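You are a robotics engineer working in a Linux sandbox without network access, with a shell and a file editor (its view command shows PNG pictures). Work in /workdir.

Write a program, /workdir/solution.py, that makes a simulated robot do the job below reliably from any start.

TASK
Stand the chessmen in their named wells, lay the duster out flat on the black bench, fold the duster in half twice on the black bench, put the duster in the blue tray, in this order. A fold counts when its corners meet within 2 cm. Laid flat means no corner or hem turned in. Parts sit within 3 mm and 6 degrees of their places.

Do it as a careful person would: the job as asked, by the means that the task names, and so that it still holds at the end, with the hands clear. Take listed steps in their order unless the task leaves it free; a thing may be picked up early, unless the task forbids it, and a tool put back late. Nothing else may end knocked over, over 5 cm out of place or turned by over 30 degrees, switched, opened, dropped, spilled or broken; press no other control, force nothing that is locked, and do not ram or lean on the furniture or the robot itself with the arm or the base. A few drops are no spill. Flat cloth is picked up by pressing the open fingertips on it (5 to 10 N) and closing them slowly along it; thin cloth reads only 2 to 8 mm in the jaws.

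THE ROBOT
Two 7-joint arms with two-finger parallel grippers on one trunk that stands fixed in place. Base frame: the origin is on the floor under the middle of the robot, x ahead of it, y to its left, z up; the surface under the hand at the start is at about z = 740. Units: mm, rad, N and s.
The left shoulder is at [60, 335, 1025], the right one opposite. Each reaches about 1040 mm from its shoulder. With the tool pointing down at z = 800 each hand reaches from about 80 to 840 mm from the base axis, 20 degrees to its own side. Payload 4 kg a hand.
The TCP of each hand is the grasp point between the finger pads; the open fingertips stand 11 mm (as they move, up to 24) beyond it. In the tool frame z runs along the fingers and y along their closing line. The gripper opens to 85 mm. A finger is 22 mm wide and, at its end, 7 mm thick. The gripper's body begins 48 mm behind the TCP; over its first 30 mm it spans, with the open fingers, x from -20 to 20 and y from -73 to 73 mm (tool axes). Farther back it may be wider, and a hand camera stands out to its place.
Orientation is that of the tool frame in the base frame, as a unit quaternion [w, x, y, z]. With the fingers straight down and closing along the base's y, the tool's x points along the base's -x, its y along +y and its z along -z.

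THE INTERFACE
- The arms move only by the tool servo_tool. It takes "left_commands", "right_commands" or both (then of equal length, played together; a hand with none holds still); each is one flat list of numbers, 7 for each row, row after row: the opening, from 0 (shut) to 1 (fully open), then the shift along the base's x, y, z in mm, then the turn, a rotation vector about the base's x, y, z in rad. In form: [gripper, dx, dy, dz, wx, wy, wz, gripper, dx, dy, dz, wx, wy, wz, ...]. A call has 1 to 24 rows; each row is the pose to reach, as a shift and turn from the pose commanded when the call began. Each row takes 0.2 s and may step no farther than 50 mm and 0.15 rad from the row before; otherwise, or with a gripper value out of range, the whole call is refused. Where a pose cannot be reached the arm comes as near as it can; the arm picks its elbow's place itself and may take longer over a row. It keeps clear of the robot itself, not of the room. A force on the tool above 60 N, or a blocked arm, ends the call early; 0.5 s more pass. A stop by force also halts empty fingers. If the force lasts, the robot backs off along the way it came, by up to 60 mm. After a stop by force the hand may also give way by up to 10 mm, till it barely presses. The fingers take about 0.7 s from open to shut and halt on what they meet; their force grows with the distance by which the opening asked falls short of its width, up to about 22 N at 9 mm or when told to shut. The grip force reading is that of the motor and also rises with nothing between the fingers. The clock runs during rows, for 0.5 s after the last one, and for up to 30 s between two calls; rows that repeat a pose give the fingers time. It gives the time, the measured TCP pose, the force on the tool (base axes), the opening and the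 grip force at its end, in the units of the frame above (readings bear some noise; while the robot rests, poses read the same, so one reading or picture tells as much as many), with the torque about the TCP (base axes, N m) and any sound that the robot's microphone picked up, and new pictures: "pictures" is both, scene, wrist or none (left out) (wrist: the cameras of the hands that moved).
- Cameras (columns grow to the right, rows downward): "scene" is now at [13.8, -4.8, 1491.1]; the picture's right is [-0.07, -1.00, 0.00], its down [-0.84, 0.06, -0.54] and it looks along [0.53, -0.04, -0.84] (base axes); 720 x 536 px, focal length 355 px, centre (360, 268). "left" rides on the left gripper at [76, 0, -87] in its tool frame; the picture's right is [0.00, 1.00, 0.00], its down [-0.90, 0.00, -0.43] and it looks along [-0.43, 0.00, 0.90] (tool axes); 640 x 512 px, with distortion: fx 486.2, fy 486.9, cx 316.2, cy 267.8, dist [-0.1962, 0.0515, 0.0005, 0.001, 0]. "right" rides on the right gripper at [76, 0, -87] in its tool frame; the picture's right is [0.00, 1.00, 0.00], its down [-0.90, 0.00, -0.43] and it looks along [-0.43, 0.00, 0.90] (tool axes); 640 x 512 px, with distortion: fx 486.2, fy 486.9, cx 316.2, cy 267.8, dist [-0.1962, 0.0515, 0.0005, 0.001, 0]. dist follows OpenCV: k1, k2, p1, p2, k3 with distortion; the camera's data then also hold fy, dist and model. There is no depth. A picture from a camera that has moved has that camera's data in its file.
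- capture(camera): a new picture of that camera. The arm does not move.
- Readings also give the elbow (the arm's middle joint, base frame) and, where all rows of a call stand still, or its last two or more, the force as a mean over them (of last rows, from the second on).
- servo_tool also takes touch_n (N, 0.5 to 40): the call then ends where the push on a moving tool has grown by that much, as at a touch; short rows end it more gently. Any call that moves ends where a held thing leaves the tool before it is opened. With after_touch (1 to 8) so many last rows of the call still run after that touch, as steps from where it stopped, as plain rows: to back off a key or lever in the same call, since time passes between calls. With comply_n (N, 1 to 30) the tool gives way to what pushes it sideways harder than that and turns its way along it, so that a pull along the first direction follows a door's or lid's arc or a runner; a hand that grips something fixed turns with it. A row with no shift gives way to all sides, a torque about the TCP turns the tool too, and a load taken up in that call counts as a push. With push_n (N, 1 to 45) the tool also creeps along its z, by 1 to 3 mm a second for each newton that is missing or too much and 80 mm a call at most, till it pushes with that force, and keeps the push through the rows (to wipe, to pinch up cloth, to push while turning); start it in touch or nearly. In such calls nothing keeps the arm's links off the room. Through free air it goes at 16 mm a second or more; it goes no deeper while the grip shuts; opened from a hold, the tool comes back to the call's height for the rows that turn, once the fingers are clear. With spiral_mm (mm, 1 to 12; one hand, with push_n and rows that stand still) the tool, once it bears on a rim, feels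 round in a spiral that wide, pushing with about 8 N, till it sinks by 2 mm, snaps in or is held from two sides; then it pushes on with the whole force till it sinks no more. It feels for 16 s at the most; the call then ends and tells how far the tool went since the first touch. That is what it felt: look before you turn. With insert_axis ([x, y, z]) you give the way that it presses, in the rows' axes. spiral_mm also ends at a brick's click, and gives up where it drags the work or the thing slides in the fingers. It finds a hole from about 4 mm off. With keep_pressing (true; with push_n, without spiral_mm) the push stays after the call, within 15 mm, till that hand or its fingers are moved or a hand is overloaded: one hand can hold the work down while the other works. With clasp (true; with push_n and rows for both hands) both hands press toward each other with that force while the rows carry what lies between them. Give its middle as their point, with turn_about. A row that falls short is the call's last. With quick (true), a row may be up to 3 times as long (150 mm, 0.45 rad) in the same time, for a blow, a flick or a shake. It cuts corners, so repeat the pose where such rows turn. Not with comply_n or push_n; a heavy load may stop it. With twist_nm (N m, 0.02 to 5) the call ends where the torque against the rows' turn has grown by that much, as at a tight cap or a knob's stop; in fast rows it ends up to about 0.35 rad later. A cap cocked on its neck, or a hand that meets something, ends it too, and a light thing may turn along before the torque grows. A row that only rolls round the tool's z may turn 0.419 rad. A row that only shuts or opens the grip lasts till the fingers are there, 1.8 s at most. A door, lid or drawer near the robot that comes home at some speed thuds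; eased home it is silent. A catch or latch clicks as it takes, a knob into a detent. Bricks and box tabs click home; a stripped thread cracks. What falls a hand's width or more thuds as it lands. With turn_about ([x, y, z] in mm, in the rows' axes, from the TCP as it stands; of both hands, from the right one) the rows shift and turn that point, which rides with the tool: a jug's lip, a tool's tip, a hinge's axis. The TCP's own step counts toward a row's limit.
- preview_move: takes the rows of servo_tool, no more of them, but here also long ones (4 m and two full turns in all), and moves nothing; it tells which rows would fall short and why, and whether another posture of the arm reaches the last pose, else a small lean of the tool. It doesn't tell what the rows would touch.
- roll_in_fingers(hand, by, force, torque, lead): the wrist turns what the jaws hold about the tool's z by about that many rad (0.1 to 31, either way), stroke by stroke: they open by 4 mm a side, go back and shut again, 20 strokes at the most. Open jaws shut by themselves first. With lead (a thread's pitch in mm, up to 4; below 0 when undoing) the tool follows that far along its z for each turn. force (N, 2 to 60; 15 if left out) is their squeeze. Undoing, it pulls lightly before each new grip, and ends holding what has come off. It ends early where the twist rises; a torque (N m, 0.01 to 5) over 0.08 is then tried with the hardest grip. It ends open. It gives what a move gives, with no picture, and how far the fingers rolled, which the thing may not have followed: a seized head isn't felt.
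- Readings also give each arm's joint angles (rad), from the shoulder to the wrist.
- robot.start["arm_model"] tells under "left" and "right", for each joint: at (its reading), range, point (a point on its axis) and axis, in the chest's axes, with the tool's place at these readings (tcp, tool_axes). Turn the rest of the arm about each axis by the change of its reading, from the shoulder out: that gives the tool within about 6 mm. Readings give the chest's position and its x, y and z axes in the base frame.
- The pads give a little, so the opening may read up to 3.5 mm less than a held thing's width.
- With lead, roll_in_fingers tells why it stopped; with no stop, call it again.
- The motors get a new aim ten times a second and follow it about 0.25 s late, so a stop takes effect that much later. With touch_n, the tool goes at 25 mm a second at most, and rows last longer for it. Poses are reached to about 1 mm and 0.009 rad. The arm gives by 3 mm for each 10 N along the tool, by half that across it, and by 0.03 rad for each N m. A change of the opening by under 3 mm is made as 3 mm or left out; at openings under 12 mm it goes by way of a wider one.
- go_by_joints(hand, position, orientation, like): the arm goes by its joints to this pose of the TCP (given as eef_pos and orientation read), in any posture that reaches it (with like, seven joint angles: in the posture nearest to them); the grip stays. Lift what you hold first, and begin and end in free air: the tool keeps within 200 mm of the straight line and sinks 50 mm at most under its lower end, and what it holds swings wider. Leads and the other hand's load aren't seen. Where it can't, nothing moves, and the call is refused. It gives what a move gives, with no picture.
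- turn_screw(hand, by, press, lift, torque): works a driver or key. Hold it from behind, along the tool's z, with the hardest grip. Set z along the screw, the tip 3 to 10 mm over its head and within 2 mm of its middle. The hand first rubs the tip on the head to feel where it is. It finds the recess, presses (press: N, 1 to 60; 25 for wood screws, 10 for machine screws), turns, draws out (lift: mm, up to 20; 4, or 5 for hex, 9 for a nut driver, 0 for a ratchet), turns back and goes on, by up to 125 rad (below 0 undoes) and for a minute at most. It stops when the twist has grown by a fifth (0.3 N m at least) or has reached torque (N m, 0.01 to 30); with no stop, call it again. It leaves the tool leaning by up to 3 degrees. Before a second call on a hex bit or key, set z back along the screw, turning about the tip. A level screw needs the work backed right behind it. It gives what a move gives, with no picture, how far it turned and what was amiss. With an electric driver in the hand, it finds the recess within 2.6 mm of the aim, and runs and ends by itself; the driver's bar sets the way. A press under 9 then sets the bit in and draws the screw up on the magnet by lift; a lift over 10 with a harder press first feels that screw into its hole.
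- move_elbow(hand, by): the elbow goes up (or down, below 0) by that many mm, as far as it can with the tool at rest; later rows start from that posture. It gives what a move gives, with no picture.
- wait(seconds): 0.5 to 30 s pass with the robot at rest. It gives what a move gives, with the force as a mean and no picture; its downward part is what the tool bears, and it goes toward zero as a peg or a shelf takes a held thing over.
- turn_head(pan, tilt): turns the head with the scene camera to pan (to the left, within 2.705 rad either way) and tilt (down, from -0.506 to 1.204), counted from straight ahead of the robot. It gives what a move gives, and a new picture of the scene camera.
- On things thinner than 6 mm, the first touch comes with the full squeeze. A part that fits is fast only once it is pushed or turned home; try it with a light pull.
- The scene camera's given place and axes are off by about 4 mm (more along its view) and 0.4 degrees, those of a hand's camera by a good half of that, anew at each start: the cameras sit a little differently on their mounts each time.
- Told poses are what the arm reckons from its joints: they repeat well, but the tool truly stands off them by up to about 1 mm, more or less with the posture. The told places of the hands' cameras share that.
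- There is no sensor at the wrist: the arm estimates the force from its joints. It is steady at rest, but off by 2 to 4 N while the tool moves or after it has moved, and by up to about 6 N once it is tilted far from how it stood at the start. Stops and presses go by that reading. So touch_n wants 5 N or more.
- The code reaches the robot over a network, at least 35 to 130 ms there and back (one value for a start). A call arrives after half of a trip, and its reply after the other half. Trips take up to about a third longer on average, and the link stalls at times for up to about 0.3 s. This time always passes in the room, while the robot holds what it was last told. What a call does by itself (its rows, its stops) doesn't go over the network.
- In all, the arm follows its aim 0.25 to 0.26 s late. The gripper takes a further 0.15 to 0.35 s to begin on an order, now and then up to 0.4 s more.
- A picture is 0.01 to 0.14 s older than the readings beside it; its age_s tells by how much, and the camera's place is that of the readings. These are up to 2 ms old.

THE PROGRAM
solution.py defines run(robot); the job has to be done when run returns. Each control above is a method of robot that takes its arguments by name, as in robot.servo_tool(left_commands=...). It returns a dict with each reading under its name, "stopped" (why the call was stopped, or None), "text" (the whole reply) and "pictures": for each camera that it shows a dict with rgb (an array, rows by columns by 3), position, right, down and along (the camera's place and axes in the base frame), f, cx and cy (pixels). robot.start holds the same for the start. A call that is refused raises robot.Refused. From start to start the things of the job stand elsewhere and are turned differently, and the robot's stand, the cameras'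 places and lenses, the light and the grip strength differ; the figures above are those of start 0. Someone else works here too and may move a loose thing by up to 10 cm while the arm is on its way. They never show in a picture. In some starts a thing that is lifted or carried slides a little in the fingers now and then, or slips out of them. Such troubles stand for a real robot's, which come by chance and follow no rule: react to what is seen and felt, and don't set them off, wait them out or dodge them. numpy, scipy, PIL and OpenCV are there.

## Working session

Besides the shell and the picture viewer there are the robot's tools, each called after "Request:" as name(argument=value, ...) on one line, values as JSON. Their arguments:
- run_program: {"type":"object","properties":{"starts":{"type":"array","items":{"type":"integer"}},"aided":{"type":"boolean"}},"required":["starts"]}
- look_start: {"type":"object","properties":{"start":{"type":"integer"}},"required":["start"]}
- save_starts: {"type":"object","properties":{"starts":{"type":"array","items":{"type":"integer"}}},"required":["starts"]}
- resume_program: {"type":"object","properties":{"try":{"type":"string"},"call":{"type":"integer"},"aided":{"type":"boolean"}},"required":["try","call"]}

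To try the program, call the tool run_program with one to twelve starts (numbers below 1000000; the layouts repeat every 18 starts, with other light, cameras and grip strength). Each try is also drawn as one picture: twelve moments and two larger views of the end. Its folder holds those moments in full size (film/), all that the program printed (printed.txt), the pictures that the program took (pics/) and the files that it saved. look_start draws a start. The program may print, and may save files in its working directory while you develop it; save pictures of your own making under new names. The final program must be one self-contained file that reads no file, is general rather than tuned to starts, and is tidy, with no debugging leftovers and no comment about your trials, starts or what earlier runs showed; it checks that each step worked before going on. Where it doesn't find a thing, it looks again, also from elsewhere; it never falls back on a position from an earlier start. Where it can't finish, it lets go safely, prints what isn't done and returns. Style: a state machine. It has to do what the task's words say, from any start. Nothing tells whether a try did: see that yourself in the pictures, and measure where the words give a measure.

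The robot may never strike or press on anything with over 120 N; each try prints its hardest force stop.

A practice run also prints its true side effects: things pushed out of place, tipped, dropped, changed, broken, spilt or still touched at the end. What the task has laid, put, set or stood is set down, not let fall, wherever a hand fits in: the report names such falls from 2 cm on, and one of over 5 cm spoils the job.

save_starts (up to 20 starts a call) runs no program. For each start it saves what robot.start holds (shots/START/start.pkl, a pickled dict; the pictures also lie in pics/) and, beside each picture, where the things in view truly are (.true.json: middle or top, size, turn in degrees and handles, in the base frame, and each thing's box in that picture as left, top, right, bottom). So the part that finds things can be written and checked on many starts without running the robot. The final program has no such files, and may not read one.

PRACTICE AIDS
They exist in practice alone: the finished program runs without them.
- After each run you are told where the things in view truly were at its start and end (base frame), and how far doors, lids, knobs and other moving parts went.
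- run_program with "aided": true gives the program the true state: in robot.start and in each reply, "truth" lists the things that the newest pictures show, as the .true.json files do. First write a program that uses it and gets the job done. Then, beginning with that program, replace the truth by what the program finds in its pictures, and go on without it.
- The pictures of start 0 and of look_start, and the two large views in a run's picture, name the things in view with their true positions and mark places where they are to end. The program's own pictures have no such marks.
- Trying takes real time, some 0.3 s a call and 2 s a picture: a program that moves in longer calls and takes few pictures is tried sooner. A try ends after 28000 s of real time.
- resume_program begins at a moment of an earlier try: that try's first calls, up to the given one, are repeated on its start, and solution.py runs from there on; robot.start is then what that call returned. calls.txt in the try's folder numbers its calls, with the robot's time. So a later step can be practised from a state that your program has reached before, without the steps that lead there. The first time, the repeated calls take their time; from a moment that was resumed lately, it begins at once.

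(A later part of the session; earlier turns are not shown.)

View /workdir/runs/025_start14/shots.png

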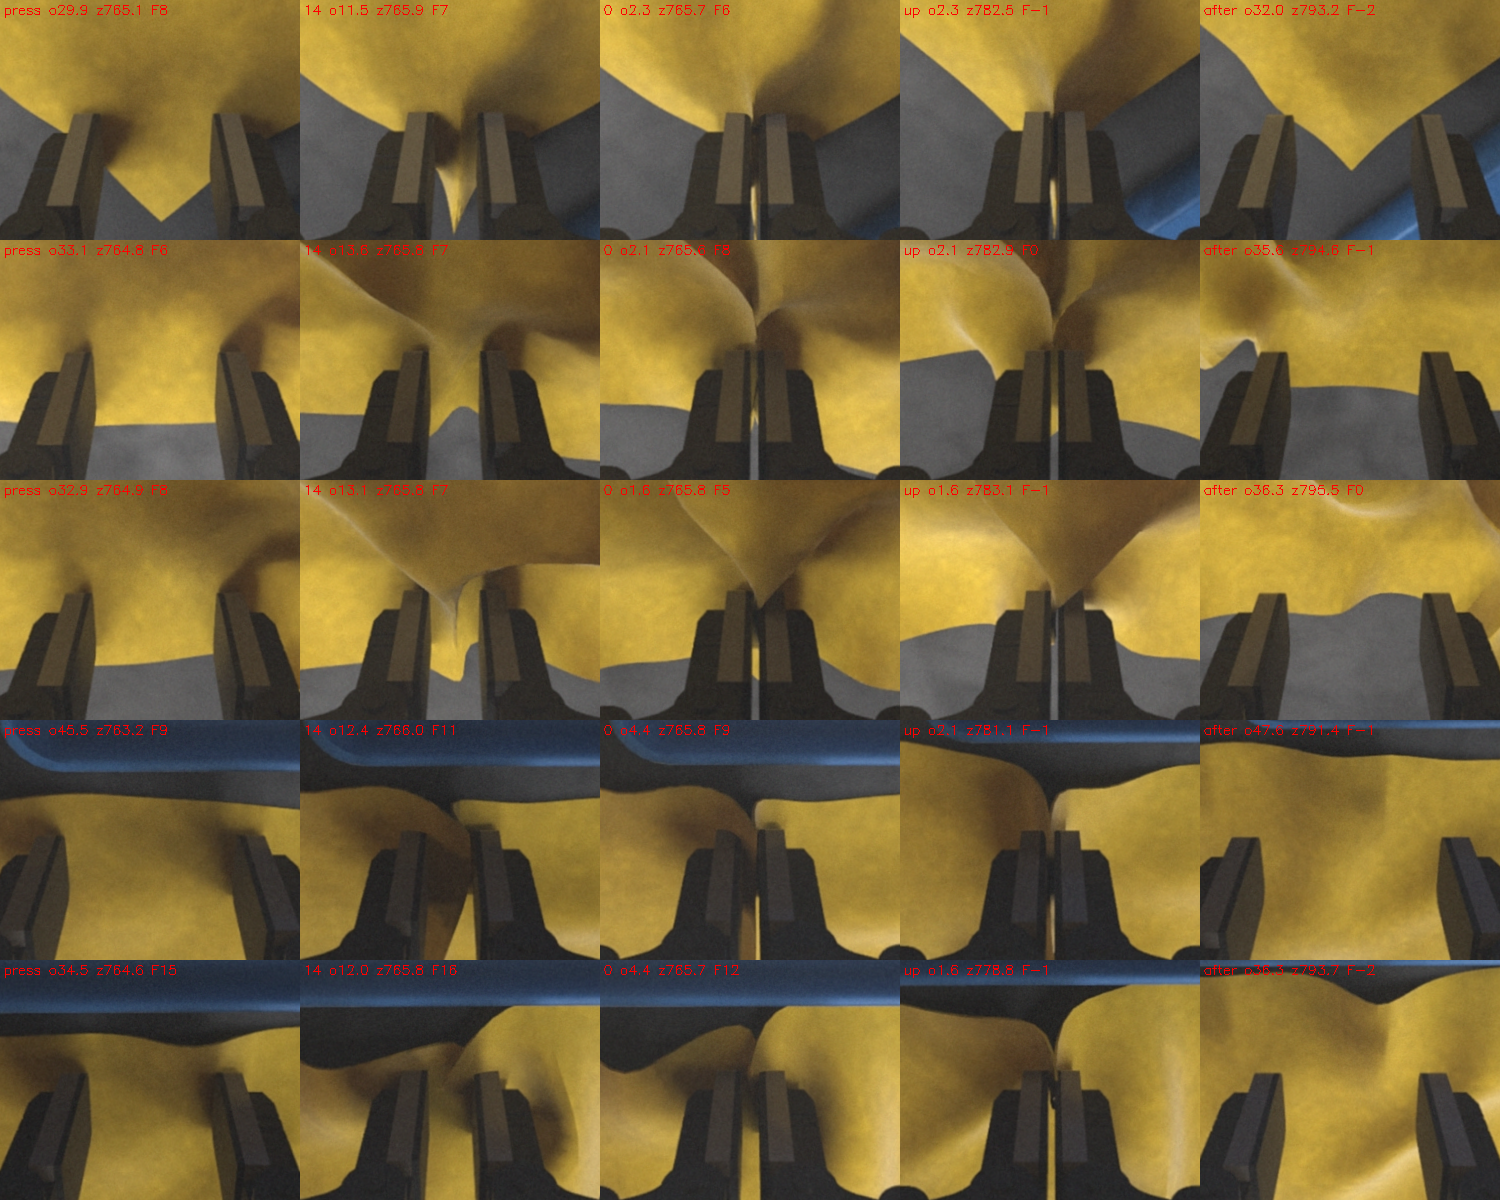

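```bash
cd /workdir && wc -l src/*.py dev/*.py && cat src/a_head.py src/b_arm.py
```

```text
    76 src/a_head.py
   193 src/b_arm.py
    63 src/c_view.py
    99 src/d_colour.py
   171 src/e_chess.py
   198 src/f_stand.py
   115 src/g_hand.py
   160 src/h_duster.py
   381 src/k_chessjob.py
   389 src/m_clothjob.py
    84 dev/cl.py
     3 dev/crops.py
    67 dev/dbg.py
    10 dev/e.py
     4 dev/e_chess.py
    26 dev/layouts.py
  1912 dev/lib.py
    14 dev/mont.py
    18 dev/scans.py
    23 dev/t_pieces.py
    19 dev/t_stand.py
     4 dev/tips.py
    26 dev/x14.py
    17 dev/x7.py
    68 dev/xlib.py
  4140 total
"""Stand the chessmen in their wells, then lay out, fold and put away the duster.

Units are mm, rad and N, in the robot's base frame. The job is a state machine (class Job);
every state looks before it acts and checks its own result.
"""
import itertools

import cv2
import numpy as np
from scipy import ndimage
from scipy.optimize import least_squares, linear_sum_assignment
from scipy.spatial.transform import Rotation

UP = np.array([0.0, 0.0, 1.0])
BENCH_Z = 740.0


class Setback(Exception):
    """A step did not work; the state machine looks again and retries."""


# ---------------------------------------------------------------- geometry

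def unit(v):
    v = np.asarray(v, float)
    return v / max(np.linalg.norm(v), 1e-9)


def wrap(angle, period=2 * np.pi):
    return (angle + period / 2) % period - period / 2


def heading(angle):
    return np.array([np.cos(angle), np.sin(angle)])


def bearing(v):
    return float(np.arctan2(v[1], v[0]))


def left_of(v):
    return np.array([-v[1], v[0]])


def at_height(xy, z):
    """Points in the plane, lifted to height z."""
    xy = np.asarray(xy, float)[..., :2]
    return np.concatenate([xy, np.broadcast_to(z, xy.shape[:-1])[..., None]], -1)


def turn(rotvec):
    return Rotation.from_rotvec(rotvec).as_matrix()


def turn_z(angle):
    return turn([0.0, 0.0, angle])


def rotvec_of(matrix):
    return Rotation.from_matrix(matrix).as_rotvec()


TOOL_DOWN = np.diag([-1.0, 1.0, -1.0])


def tool_frame(yaw, lean=0.0):
    """Fingers down, the camera looking toward `yaw`; `lean` swings the fingers that way too."""
    return turn_z(yaw) @ TOOL_DOWN @ turn([0.0, -lean, 0.0])


def swing_and_yaw(frame):
    """Splits a tool frame into a swing away from straight down and a yaw."""
    axis = np.cross(-UP, frame[:, 2])
    swing = unit(axis) * np.arctan2(np.linalg.norm(axis), -frame[2, 2])
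    return swing, bearing(-(turn(-swing) @ frame)[:, 0])


# ---------------------------------------------------------------- arms

FULL_OPENING = 85.0
UPPER_ARM, FOREARM, WRIST_TO_TCP = 421.0, 314.4, 309.5
ROWS_PER_CALL = 20


def fingertip_reach(opening):
    """How far the fingertips stand beyond the TCP at this opening."""
    return np.interp(opening, [0, 20, 43, 65, 85], [24.0, 23.6, 21.6, 17.5, 11.0])


class Arm:
    """One arm: its readings, what it can reach, and straight paths for it."""

    def __init__(self, body, name):
        self.body, self.name = body, name
        self.side = 1 if name == 'left' else -1
        self.shoulder = np.array([60.0, 335.0 * self.side, 1025.0])
        self.grip = min(self.opening, FULL_OPENING)

    def reading(self, key):
        return np.array(self.body.readings[f'{self.name}_{key}'], float)

    @property
    def position(self):
        return self.reading('eef_pos')

    @property
    def frame(self):
        return Rotation.from_quat(np.roll(self.reading('orientation'), -1)).as_matrix()

    @property
    def opening(self):
        return float(self.reading('opening'))

    @property
    def roll(self):
        return np.pi - self.side * self.reading('joint angles')[6]

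    def posture(self, position, frame):
        """With the elbow up: shoulder-to-wrist span, wrist bend, wrist roll (0..2 pi), and the
        upper arm's bearing and rise."""
        reach = np.asarray(position, float) - WRIST_TO_TCP * frame[:, 2] - self.shoulder
        span = np.linalg.norm(reach)
        cos_rise = (UPPER_ARM ** 2 + span ** 2 - FOREARM ** 2) / (2 * UPPER_ARM * span)
        rise = np.arccos(np.clip(cos_rise, -1, 1)) + np.arcsin(reach[2] / span)
        elbow = UPPER_ARM * np.append(np.cos(rise) * unit(reach[:2]), np.sin(rise))
        forearm = unit(reach - elbow)
        hinge = unit(np.cross(forearm, frame[:, 2]))
        bend = np.arccos(np.clip(forearm @ frame[:, 2], -1, 1))
        roll = np.arctan2(-hinge @ frame[:, 0], hinge @ frame[:, 1]) % (2 * np.pi)
        return span, bend, roll, bearing(reach), rise

    def can_reach(self, position, frame):
        span, bend, roll, _, _ = self.posture(position, frame)
        return 256 < span < 718 and 0.25 < bend < 1.95 and abs(roll - np.pi) < 2.85

    def strain(self, position, frame):
        """Zero for an easy pose, one at the limit of a joint or with the upper arm upright."""
        span, bend, roll, _, rise = self.posture(position, frame)
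        return max(0, (span - 640) / 75, (330 - span) / 70, (bend - 1.6) / 0.35, (0.6 - bend) / 0.35,
                   (abs(roll - np.pi) - 1.9) / 0.8, (rise - 1.25) / 0.35)

    def links(self, position, frame):
        """Points along the forearm and the hand, and at the camera, with the elbow up."""
        _, _, _, toward, rise = self.posture(position, frame)
        elbow = self.shoulder + UPPER_ARM * np.append(np.cos(rise) * heading(toward), np.sin(rise))
        wrist, steps = position - WRIST_TO_TCP * frame[:, 2], np.linspace(0, 1, 9)[:, None]
        bumps = position + np.array([(50, 0, -105), (45, 0, -160), (0, 25, -70), (0, -25, -70)]) @ frame.T
        return np.concatenate([elbow + steps * (wrist - elbow), wrist + 0.7 * steps * (position - wrist), bumps])

    def straighten(self):
        """Brings the elbow back up if the arm has wound itself into an odd posture."""
        joints = self.reading('joint angles')
        span, bend, roll, toward, rise = self.posture(self.position, self.frame)
        if max(abs(joints[0] + self.side * toward), abs(joints[2]), abs(joints[4])) > 1.3:
            elbow = np.arccos(np.clip((span ** 2 - UPPER_ARM ** 2 - FOREARM ** 2) / (2 * UPPER_ARM * FOREARM), -1, 1))
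            like = [-self.side * toward, np.pi / 2 - rise, 0, elbow, 0, bend, self.side * (np.pi - roll)]
            flog('straighten',self.name,joints,np.array(like)) #DBG
            self.body.call('go_by_joints', hand=self.name, position=self.position.tolist(),
                           orientation=self.reading('orientation').tolist(), like=[float(q) for q in like])

    def path(self, waypoints, step=45.0, start=None):
        """Rows (grip, position, frame) through waypoints (position, frame), either may be None.

        The wrist turns the way round that keeps its last joint in range.
        """
        position, frame, roll = self.position if start is None else start, self.frame, self.roll
        swing, yaw = swing_and_yaw(frame)
        toward = bearing(position - WRIST_TO_TCP * frame[:, 2] - self.reading('elbow'))
        rows = []
        for goal, goal_frame in waypoints:
            goal = position if goal is None else np.asarray(goal, float)
            keep_frame = goal_frame is None
            goal_frame = frame if keep_frame else goal_frame
            goal_swing, goal_yaw = swing_and_yaw(goal_frame)
            _, _, goal_roll, goal_toward, _ = self.posture(goal, goal_frame)
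            expected = 0.0 if keep_frame else goal_roll - roll + wrap(goal_toward - toward)
            yaw_change = expected + wrap(goal_yaw - yaw - expected)
            swing_change = np.linalg.norm(goal_swing - swing)
            count = int(np.ceil(max(np.linalg.norm(goal - position) / step,
                                    (abs(yaw_change) + swing_change) / 0.14, 1)))
            for t in np.arange(1, count + 1) / count:
                between = turn(swing + t * (goal_swing - swing)) @ tool_frame(yaw + t * yaw_change)
                rows.append((self.grip, position + t * (goal - position), between))
            roll += yaw_change - wrap(goal_toward - toward)
            position, frame, swing, yaw, toward = goal, goal_frame, goal_swing, goal_yaw, goal_toward
        return rows

    def move(self, *waypoints, step=45.0, grip=None):
        if grip is not None:
            self.grip = grip
        self.body.play({self: self.path(waypoints, step)})

    def shift(self, by, step=45.0, **options):
        """A straight move relative to the commanded pose. Tells whether it was stopped."""
        count = int(np.clip(np.ceil(np.linalg.norm(by) / step), 1, 24))
        rows = [[self.grip / FULL_OPENING, *np.multiply(by, (k + 1) / count), 0, 0, 0]
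                for k in range(count)]
        return self.body.servo({self: rows}, **options)

    def set_grip(self, opening, rows=1, **options):
        steps = np.linspace(self.grip, opening, rows + 1)[1:]
        self.grip = opening
        self.body.servo({self: [[g / FULL_OPENING, 0, 0, 0, 0, 0, 0] for g in steps]}, **options)


class Body:
    """The robot: both arms, the head and the cameras."""

    def __init__(self, robot):
        self.robot = robot
        self.readings = dict(robot.start)
        self.left, self.right = Arm(self, 'left'), Arm(self, 'right')
        self.arms = (self.left, self.right)
        self.mount_errors = {}

    def call(self, control, **arguments):
        try:
            reply = getattr(self.robot, control)(**arguments)
        except self.robot.Refused as refusal:
            raise Setback(f'{control} was refused: {refusal}') from refusal
        self.readings.update(reply)
        trace(self,control,arguments) #DBG
        return reply

    def servo(self, rows_by_arm, **options):
        commands = {f'{arm.name}_commands': [float(v) for row in rows for v in row]
                    for arm, rows in rows_by_arm.items()}
        return bool(self.call('servo_tool', **commands, **options)['stopped'])

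    def play(self, paths, tolerance=8.0):
        """Plays the arms' paths together, and raises a Setback if one does not get there."""
        count = max(len(path) for path in paths.values())
        bases = {arm: (arm.position, arm.frame) for arm in paths}
        for first in range(0, count, ROWS_PER_CALL):
            rows = {arm: [] for arm in paths}
            for arm, path in paths.items():
                origin, origin_frame = bases[arm]
                for k in range(first, min(first + ROWS_PER_CALL, count)):
                    grip, position, frame = path[min(k, len(path) - 1)]
                    rows[arm].append([grip / FULL_OPENING, *(position - origin),
                                      *rotvec_of(frame @ origin_frame.T)])
                arm.grip, bases[arm] = grip, (position, frame)
            stopped = self.servo(rows)
            for arm, (position, frame) in bases.items():
                if (np.linalg.norm(arm.position - position) > tolerance
                        or np.linalg.norm(rotvec_of(frame @ arm.frame.T)) > 0.08):
                    why = self.readings['stopped'] if stopped else 'out of reach'
                    flog('short',arm.name,arm.position,position,rotvec_of(frame @ arm.frame.T)*57,arm.reading('joint angles'),self.readings['stopped']) #DBG
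                    raise Setback(f'the {arm.name} hand did not arrive: {why}')

    def gap_between(self, poses):
        """How near the middle lines of the two arms come, given a pose for each."""
        left, right = (arm.links(*poses[arm]) for arm in self.arms)
        return np.linalg.norm(left[:, None] - right, axis=2).min()

    def move_both(self, left_waypoints, right_waypoints, step=45.0):
        self.play({self.left: self.left.path(left_waypoints, step),
                   self.right: self.right.path(right_waypoints, step)})

    def look(self, camera):
        picture = self.call('capture', camera=camera)['pictures'][camera]
        return View(picture, self.mount_errors.get(camera))

    def aim_head(self, point):
        """Turns the head toward a point and returns its view."""
        pan = bearing(point)
        tilt = min(np.arctan2(1490.0 - point[2], np.hypot(point[0], point[1])), 1.2)
        return View(self.call('turn_head', pan=pan, tilt=float(tilt))['pictures']['scene'])
```

```bash
cd /workdir && cat src/m_clothjob.py
```

```text
PRESS = 7.0
SCAN_HEIGHT, SCAN_RADIUS = 420.0, 95.0
CAMERA_TILT = 0.445


class Hold:
    """Where and how a hand pinches the duster; the pleat that it raises runs along `body`."""

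    def __init__(self, arm, place, body, opening, anchor=(0.0, 0.0)):
        self.arm, self.place, self.opening = arm, place, opening
        self.body = body                  # the way from the fingers into the cloth
        self.anchor = np.array(anchor)    # the way to a finger that is to stay put
        self.yaw = bearing(body)
        self.turn = 0.0                   # how far the hand turns before it lets go

    def pose(self, rise=0.0):
        return at_height(self.place, BENCH_Z + fingertip_reach(self.opening) + rise), tool_frame(self.yaw)


def leaning_frame(arm, position, yaw):
    """The most upright hand at this yaw that reaches a position."""
    axis = np.cross(-UP, at_height(unit(position[:2] - arm.shoulder[:2]), 0))
    for swing in itertools.chain(*((a, -a) for a in np.radians(np.arange(0, 75, 3)))):
        frame = turn(swing * axis) @ tool_frame(yaw)
        span, bend, *_ = arm.posture(position, frame)
        if 262 < span < 705 and 0.25 < bend < 1.9:
            return frame
    raise Setback(f'the {arm.name} hand cannot reach there')


def hand_points(position, frame, opening):
    steps = block((0, 0.5, 1), (0, 0.5, 1), np.linspace(0, 1, 6))
    return position + np.concatenate([a + steps * (b - a) for a, b in hand_boxes(opening)]) @ frame.T


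class Cloth(Workplace):
    """States that lay out, fold and put away the duster."""

    def __init__(self, robot):
        super().__init__(robot)
        self.lane = self.shape = None

    def find_tray(self):
        """Measures the tray, and with it the right hand camera's mounting."""
        arm, views = self.right, []
        tray = search_tray(self.body.aim_head((480, -250, BENCH_Z)))
        if tray is None:
            raise Setback('the tray is not to be seen')
        self.body.mount_errors.pop('right', None)
        self.tray, arm.grip = tray, FULL_OPENING
        for roll, distance in ((0.9, 340), (2.4, 270), (3.9, 340), (5.4, 270)):
            yaws = bearing(tray.centre - arm.shoulder[:2]) + roll + np.array([0, 0.3, -0.3, 0.6, -0.6])
            poses = self.look_poses(arm, tray.place((0, 0)), distance, 0.2, yaws, lean=-0.2)
            if poses:
                self.travel(arm, *poses[0][1:])
                view = self.body.look('right')
                seen = PlateView(Tray, view, fingers_in(view, arm))
                found = seen.fit(search_tray(view) or tray, (14, 7, 4, 2, 1.5), free_height=3)
                flog('tray view',found.pose,found.support,len(seen.which)) #DBG
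                if found.support > 0.6:
                    if np.linalg.norm(found.centre - tray.centre) > 20:
                        views = []
                    self.tray = tray = found
                    views.append(seen)
        if len(views) < 3:
            raise Setback('the tray could not be measured')
        self.body.mount_errors['right'], self.tray, gap = calibrate_camera(views, tray)
        flog('tray',self.body.mount_errors['right'][:3],np.degrees(self.body.mount_errors['right'][3:])*10,self.tray.pose,gap) #DBG

    def spot_duster(self):
        """The duster's rough place, by the head camera."""
        view = self.body.aim_head((480, -80, BENCH_Z))
        found = blobs(yellow_mask(view), 150)
        if not found:
            raise Setback('the duster is not to be seen')
        places = view.on_plane(found[0], BENCH_Z + 10)[:, :2]
        return (places.min(0) + places.max(0)) / 2

    def stand_by(self, arm):
        """The pose where a hand waits, clear of the duster and of the other hand's view."""
        position = np.array([450.0, -70.0 + 450.0 * arm.side, 1000.0])
        return position, tool_frame(bearing(arm.shoulder - position), -0.2)

    def scan(self, centre):
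        """Looks down on the duster from four places with a hand camera."""
        options = []
        for arm, yaw in itertools.product(self.body.arms, np.arange(24) * np.pi / 12):
            poses = []
            for corner in range(4):
                aside = at_height(SCAN_RADIUS * heading(yaw + np.pi / 4 + corner * np.pi / 2), 0)
                frame = turn(np.cross(UP, aside) / SCAN_HEIGHT) @ tool_frame(yaw, -CAMERA_TILT)
                poses.append((at_height(centre, BENCH_Z + SCAN_HEIGHT) + aside - frame @ CAMERA_IN_TOOL, frame))
            cost = max(arm.strain(*pose) for pose in poses) + 0.05 * self.effort(arm, *poses[0])
            options.append((cost + 10 * (arm.name not in self.body.mount_errors), arm, poses))
        cost, arm, poses = min(options, key=lambda option: option[0])
        other = self.left if arm is self.right else self.right
        flog('scan by',arm.name,cost) #DBG
        arm.grip = FULL_OPENING
        self.body.play({arm: arm.path(poses[:1]), other: other.path([self.stand_by(other)])})
        other.straighten()
        views, hidden = [], []
        for pose in poses:
            if views:
                arm.move(pose)
            views.append(self.body.look(arm.name))
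            hidden.append(fingers_in(views[-1], arm))
        arm.straighten()
        self.shape = Shape(views, hidden, centre)
        dump(self, views, hidden, centre) #DBG
        return self.shape

    def glide(self, ways, step=30.0):
        """Moves the hands in step through their waypoints (position, frame)."""
        paths = {arm: [(arm.grip, arm.position, arm.frame)] for arm in ways}
        for goals in zip(*ways.values()):
            legs = [(path, goal - path[-1][1], rotvec_of(frame @ path[-1][2].T))
                    for path, (goal, frame) in zip(paths.values(), goals)]
            count = int(np.ceil(max(max(np.linalg.norm(shift) / step, np.linalg.norm(rotvec) / 0.13, 1)
                                    for _, shift, rotvec in legs)))
            for path, shift, rotvec in legs:
                grip, position, frame = path[-1]
                path += [(grip, position + t * shift, turn(t * rotvec) @ frame)
                         for t in np.arange(1, count + 1) / count]
        self.body.play({arm: path[1:] for arm, path in paths.items()})

    def lift(self, arms, by, step=30.0):
        self.glide({arm: [(arm.position + by * UP, arm.frame)] for arm in arms}, step)

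    def press(self, holds, force=PRESS):
        self.body.servo({h.arm: [[h.arm.grip / FULL_OPENING, 0, 0, 0, 0, 0, 0]] * 8 for h in holds},
                        push_n=force)

    def hover(self, holds):
        """Brings the open hands over their holds, the nearer one first."""
        for arm in self.body.arms:
            if all(hold.arm is not arm for hold in holds):
                arm.move(self.stand_by(arm))
        for hold in sorted(holds, key=lambda h: np.linalg.norm(h.arm.position[:2] - h.place)):
            position, frame = hold.pose(130)
            hold.arm.move((position, frame), grip=hold.opening)

    def pinch(self, holds):
        """Presses the open fingertips on the cloth and closes them along it; gives the holds that failed."""
        for hold in holds:
            hold.arm.grip = hold.opening
        self.glide({h.arm: [h.pose(30)] for h in holds})
        self.glide({h.arm: [h.pose(5)] for h in holds}, 9)
        self.press(holds)
        rows = {}
        for hold in holds:
            openings = [*np.linspace(hold.opening, 14, 4)[1:], 0]
            rows[hold.arm] = [[o / FULL_OPENING, *hold.anchor * (hold.opening - o) / 2, 0, 0, 0, 0]
                              for o in openings]
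            hold.arm.grip = 0.0
        self.body.servo(rows, push_n=PRESS)
        self.body.servo({h.arm: [[0, 0, 0, rise, 0, 0, 0] for rise in (6, 14, 22, 30)] for h in holds})
        for h in holds: flog('  pinched',h.arm.name,h.place,h.arm.opening) #DBG
        return [hold for hold in holds if hold.arm.opening < 1.2]

    def take_up(self, holds):
        """Pinches at all the holds, deeper in the cloth where it fails. Tells whether all took."""
        self.hover(holds)
        missing = holds
        for _ in range(3):
            missing = self.pinch(missing)
            if not missing:
                return True
            for hold in missing:
                hold.place, hold.opening = hold.place + 7 * hold.body, hold.opening + 7
                hold.arm.set_grip(hold.opening)
        held = [hold for hold in holds if hold not in missing]
        if held:
            self.glide({h.arm: [(at_height(h.arm.position, BENCH_Z + 27), h.arm.frame)] for h in held}, 12)
            for hold in held:
                hold.turn = 0.0
            self.unpinch(held)
        self.lift([hold.arm for hold in missing], 110)
        return False

    def unpinch(self, holds):
        """Presses the fingertips on the bench and opens them, which spreads the pleat again."""
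        self.press(holds, 5.0)
        rows = {}
        for hold in holds:
            anchor = turn_z(hold.turn)[:2, :2] @ hold.anchor
            rows[hold.arm] = [[o / FULL_OPENING, *-anchor * o / 2, 0, 0, 0, 0]
                              for o in np.linspace(14, hold.opening + 2, 3)]
            hold.arm.grip = hold.opening + 2
        self.body.servo(rows, push_n=5.0)
        self.body.servo({h.arm: [[h.arm.grip / FULL_OPENING, 0, 0, rise, 0, 0, 0]
                                 for rise in (10, 25, 60, 100, 140)] for h in holds})

    def hand_options(self, hold, goal, obstacles):
        """The ways (cost, yaw, turn) in which a hand can pinch here and then turn the pleat toward `goal`."""
        arm, options = hold.arm, []
        towards = [bearing(self.lane.place((along, 120 * arm.side))[:2] - arm.shoulder[:2]) for along in (-250, 300)]
        wanted = wrap(bearing(goal) - bearing(hold.body))
        for hold.yaw in bearing(hold.body) + np.array([0, np.pi]):
            position, frame = hold.pose()
            if not (arm.can_reach(position, frame) and arm.can_reach(position + 130 * UP, frame)
                    and hand_clearance(position, frame, hold.opening, obstacles) > 8):
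                continue
            _, _, roll, toward, _ = arm.posture(position, frame)
            rolls = roll - np.pi + wrap(toward - np.array(towards))
            possible = np.clip(wanted, -2.6 - rolls.min(), 2.6 - rolls.max())
            if abs(roll - np.pi) < 2.7 and abs(possible - wanted) < 0.9:
                worst = max(abs(roll - np.pi), *np.abs(rolls + possible))
                options.append((2 * abs(possible - wanted) + max(worst - 2, 0), hold.yaw, possible))
        return options

    def arrange(self, holds, goals, obstacles):
        """Sets the hands' yaws and turns for the holds; gives the cost, infinite if there is no way."""
        best = (np.inf, ())
        for options in itertools.product(*(self.hand_options(*pair, obstacles) for pair in zip(holds, goals))):
            for hold, (_, hold.yaw, hold.turn) in zip(holds, options):
                pass
            cost = sum(option[0] for option in options)
            if cost < best[0] and (len(holds) < 2 or self.body.gap_between({h.arm: h.pose() for h in holds}) > 112):
                best = (cost, options)
        for hold, (_, hold.yaw, hold.turn) in zip(holds, best[1]):
            pass
        return best[0]

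    @staticmethod
    def hold_at(arm, spot, partner=None):
        """A pinch whose pleat runs straight into the cloth, so that it turns no corner or hem in."""
        inset, opening = (30, 30) if spot.is_tip else (15, 34)
        across = left_of(spot.inward)
        anchor = (0, 0) if partner is None else across * np.sign(across @ (partner.place - spot.place))
        return Hold(arm, spot.place + inset * spot.inward, spot.inward, opening, anchor)

    def pair_cost(self, a, b):
        """Low for two spots that are likely to be the ends of one hem."""
        length, along = np.linalg.norm(b.place - a.place), unit(b.place - a.place)
        if length < 135:
            return np.inf
        cost = sum(spot.doubt if spot.is_tip else 3.5 + spot.doubt for spot in (a, b)) - length / 70
        cost += 2 * np.clip(self.shape.break_between(a, b) - 0.7, 0, 2)
        facing = min(a.inward @ along, -b.inward @ along)
        return cost + 20 * max(facing - 0.8, 0) + 8 * (length > SIDE + 12)

    def plan_pair(self, left_spot, right_spot, obstacles):
        """Cost, holds, and the way (+1 or -1 along the lane) that the cloth will trail."""
        holds = [self.hold_at(self.left, left_spot, right_spot), self.hold_at(self.right, right_spot, left_spot)]
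        ahead = -left_of(unit(left_spot.place - right_spot.place))
        sides = [hold.body @ ahead for hold in holds]
        trail = np.sign(sum(sides) + 0.001 * (self.shape.centre - left_spot.place) @ ahead)
        goals = [self.lane.axes @ [np.sign(side) if abs(side) > 0.3 else trail, -hold.arm.side * spot.is_tip]
                 for hold, side, spot in zip(holds, sides, (left_spot, right_spot))]
        return self.arrange(holds, goals, obstacles) + 0.4 * (trail > 0), holds, trail

    def best_pair(self):
        spots = self.shape.tips()[:6] + self.shape.hems()[:30]
        pairs = sorted(((self.pair_cost(a, b), a, b) for a, b in itertools.combinations(spots, 2)),
                       key=lambda pair: pair[0])
        obstacles, best = self.obstacles(), (np.inf, None, 0, ())
        for cost, a, b in pairs[:60]:
            if cost >= best[0]:
                break
            for order in ((a, b), (b, a)):
                if unit(order[0].place - order[1].place) @ self.lane.axes[:, 1] > -0.45:
                    extra, holds, trail = self.plan_pair(*order, obstacles)
                    if cost + extra < best[0]:
                        best = (cost + extra, holds, trail, order)
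        return best

    def lane_pose(self, hold, along, across, rise):
        position = self.lane.place((along, across), BENCH_Z + fingertip_reach(0) + rise)
        return position, leaning_frame(hold.arm, position, hold.yaw + hold.turn)

    def hang(self, holds, along, width, rise):
        """Lifts what the hands hold and brings it over the lane, the hands `width` apart."""
        starts = np.array([hold.arm.position for hold in holds])
        ends = np.array([self.lane_pose(h, along, h.arm.side * width / 2, rise)[0] for h in holds])
        spread = starts[0] - starts.mean(0)
        swing = wrap(bearing(ends[0] - ends.mean(0)) - bearing(spread)) if len(holds) > 1 else 0
        ways = {hold.arm: [] for hold in holds}
        for climbed, gone in ((0.35, 0), (0.65, 0.15), (0.85, 0.45), (1, 0.75), (1, 1)):
            middle = starts.mean(0) + (ends - starts).mean(0) * [gone, gone, climbed]
            for hold, sign in zip(holds, (1, -1)):
                position = middle + sign * turn_z(gone * swing) @ spread
                ways[hold.arm].append((position, leaning_frame(hold.arm, position, hold.yaw + gone * hold.turn)))
        self.glide(ways, 40)

    def stretch(self, widest):
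        """Draws the hands apart until the cloth between them is taut; gives their distance."""
        spare = (widest - np.linalg.norm(self.left.position - self.right.position)) / 2
        if spare > 1:
            steps = np.linspace(0, spare, int(min(spare / 4, 23)) + 2)[1:]
            self.body.servo({arm: [[0, *self.lane.axes[:, 1] * arm.side * step, 0, 0, 0, 0] for step in steps]
                             for arm in self.body.arms}, touch_n=5)
        return np.linalg.norm(self.left.position - self.right.position)

    def shake(self, holds):
        swing = at_height(45 * self.lane.axes[:, 0], 0)
        rows = [[0, *(k * swing), 0, 0, 0] for k in (1, 1, -1, -1, 1, 1, -1, -1, 0, 0, 0, 0, 0)]
        self.body.servo({h.arm: rows for h in holds}, quick=True)

    def lay(self, holds, trail, width, length):
        """Drags the hanging duster down onto the lane, or in over the bench's front edge."""
        if trail > 0:
            end = max(-SIDE / 2 + 20 - (length - 265), self.lane.front + 30)
            start = min(end + length + 145, self.lane.back)
            profile = [(start, length + 45), (start - 10, length - 10), (start - 110, length - 75),
                       (end + 100, 35), (end, 3)]
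        else:
            end, edge = SIDE / 2 - 20 + (length - 265), self.lane.front
            profile = [(edge - 35, length + 45), (edge - 35, 90), (edge + 30, 40), (end - 60, 20), (end, 3)]
        self.glide({h.arm: [self.lane_pose(h, along, h.arm.side * width / 2, rise) for along, rise in profile]
                    for h in holds}, 28)

    def choose_lane(self):
        """Finds a clear place for the flat duster, with a run-up behind it."""
        front = self.tray.centre[0] - 220
        square = Plan((-SIDE / 2, -SIDE / 2), (SIDE / 2 + 1, SIDE / 2 + 1), SIDE / 10).points.reshape(-1, 2)
        run_up = Plan((SIDE / 2, -SIDE / 2), (330, SIDE / 2 + 1), SIDE / 10).points.reshape(-1, 2)
        best = (np.inf, None)
        for pose in itertools.product(front + np.arange(175, 260, 15), np.arange(-250, 100, 10),
                                      np.radians([-15, -8, 0, 8])):
            lane = Plate(*pose)
            lying, swept = lane.place(square, BENCH_Z), lane.place(run_up, BENCH_Z)
            gaps = [self.tray.distance(lying).min() * 1.5, self.stand.distance(lying).min(),
                    self.stand.distance(swept).min() + 15, (lying[:, 0].min() - front) * 1.5]
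            cost = np.sum(np.exp(-np.array(gaps) / 25)) + (abs(pose[1] + 40) + abs(pose[0] - 470)) / 2000 + abs(pose[2]) / 3
            if cost < best[0]:
                best = (cost, lane)
        self.lane = lane = best[1]
        lane.front, lane.back = (front - lane.centre[0]) - abs(np.tan(lane.yaw)) * SIDE / 2, 330.0
        if self.leaflet:
            local = lane.local(self.leaflet.points)
            lane.back = min([lane.back, *local[np.abs(local[:, 1]) < SIDE / 2 + 15, 0] - 20])
        flog('lane',lane.pose,np.degrees(lane.yaw),lane.front,lane.back,best[0]) #DBG

    def spread_by_two(self, holds, trail, length):
        if not self.take_up(holds):
            return 'miss'
        width = np.linalg.norm(self.left.position - self.right.position)
        along = 120 if trail > 0 else -100
        self.hang(holds, along, width, 350)
        width = self.stretch(300) - 5
        flog('  stretched',width+5,self.left.opening,self.right.opening) #DBG
        if width > 290:
            holds[0].arm.set_grip(50)
            holds[0].arm.move(self.stand_by(holds[0].arm))
            self.lay_by_one(holds[1])
            return 'diag'
        self.glide({h.arm: [self.lane_pose(h, along, h.arm.side * width / 2, 350)] for h in holds})
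        self.shake(holds)
        self.lay(holds, trail, width, length)
        self.unpinch(holds)
        return f'2{"+" if trail>0 else "-"}{width+5:.0f}'

    def lay_by_one(self, hold):
        trail = np.sign(heading(bearing(hold.body) + hold.turn) @ self.lane.axes[:, 0])
        self.hang([hold], 100 * trail, 0, 410)
        self.shake([hold])
        self.lay([hold], trail, 0, 350)
        self.unpinch([hold])

    def spread_by_one(self):
        """Hangs the duster by its best corner, or else by its highest fold, and drags it out."""
        obstacles, options = self.obstacles(), []
        place, height, yaw = self.shape.crest()
        for arm, trail in itertools.product(self.body.arms, (-1, 1)):
            holds = [(tip.doubt, self.hold_at(arm, tip)) for tip in self.shape.tips()[:3]]
            holds += [(4.5 + hem.doubt, self.hold_at(arm, hem)) for hem in self.shape.hems()[:3]]
            for cost, hold in holds + [(6.0, Hold(arm, place, sign * heading(yaw), 56)) for sign in (1, -1)]:
                options.append((cost + self.arrange([hold], [trail * self.lane.axes[:, 0]], obstacles)
                                + 0.3 * abs(hold.turn) + 0.4 * (trail > 0), hold))
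        cost, hold = min(options, key=lambda option: option[0])
        flog(' single',hold.place,cost,hold.opening) #DBG
        if cost == np.inf:
            raise Setback('the duster is out of reach')
        kind = '1c' if hold.opening == 30 else '1h' if hold.opening == 34 else '1r'
        if hold.place is place:
            self.hover([hold])
            self.glide({hold.arm: [hold.pose(max(height - 26, 4))]}, 15)
            hold.arm.set_grip(0, rows=3)
            self.lift([hold.arm], 30)
            flog('  crest',height,hold.arm.opening) #DBG
            hold.opening = 30
            if hold.arm.opening < 1.2:
                return 'miss'
        elif not self.take_up([hold]):
            return 'miss'
        self.lay_by_one(hold)
        return kind
```

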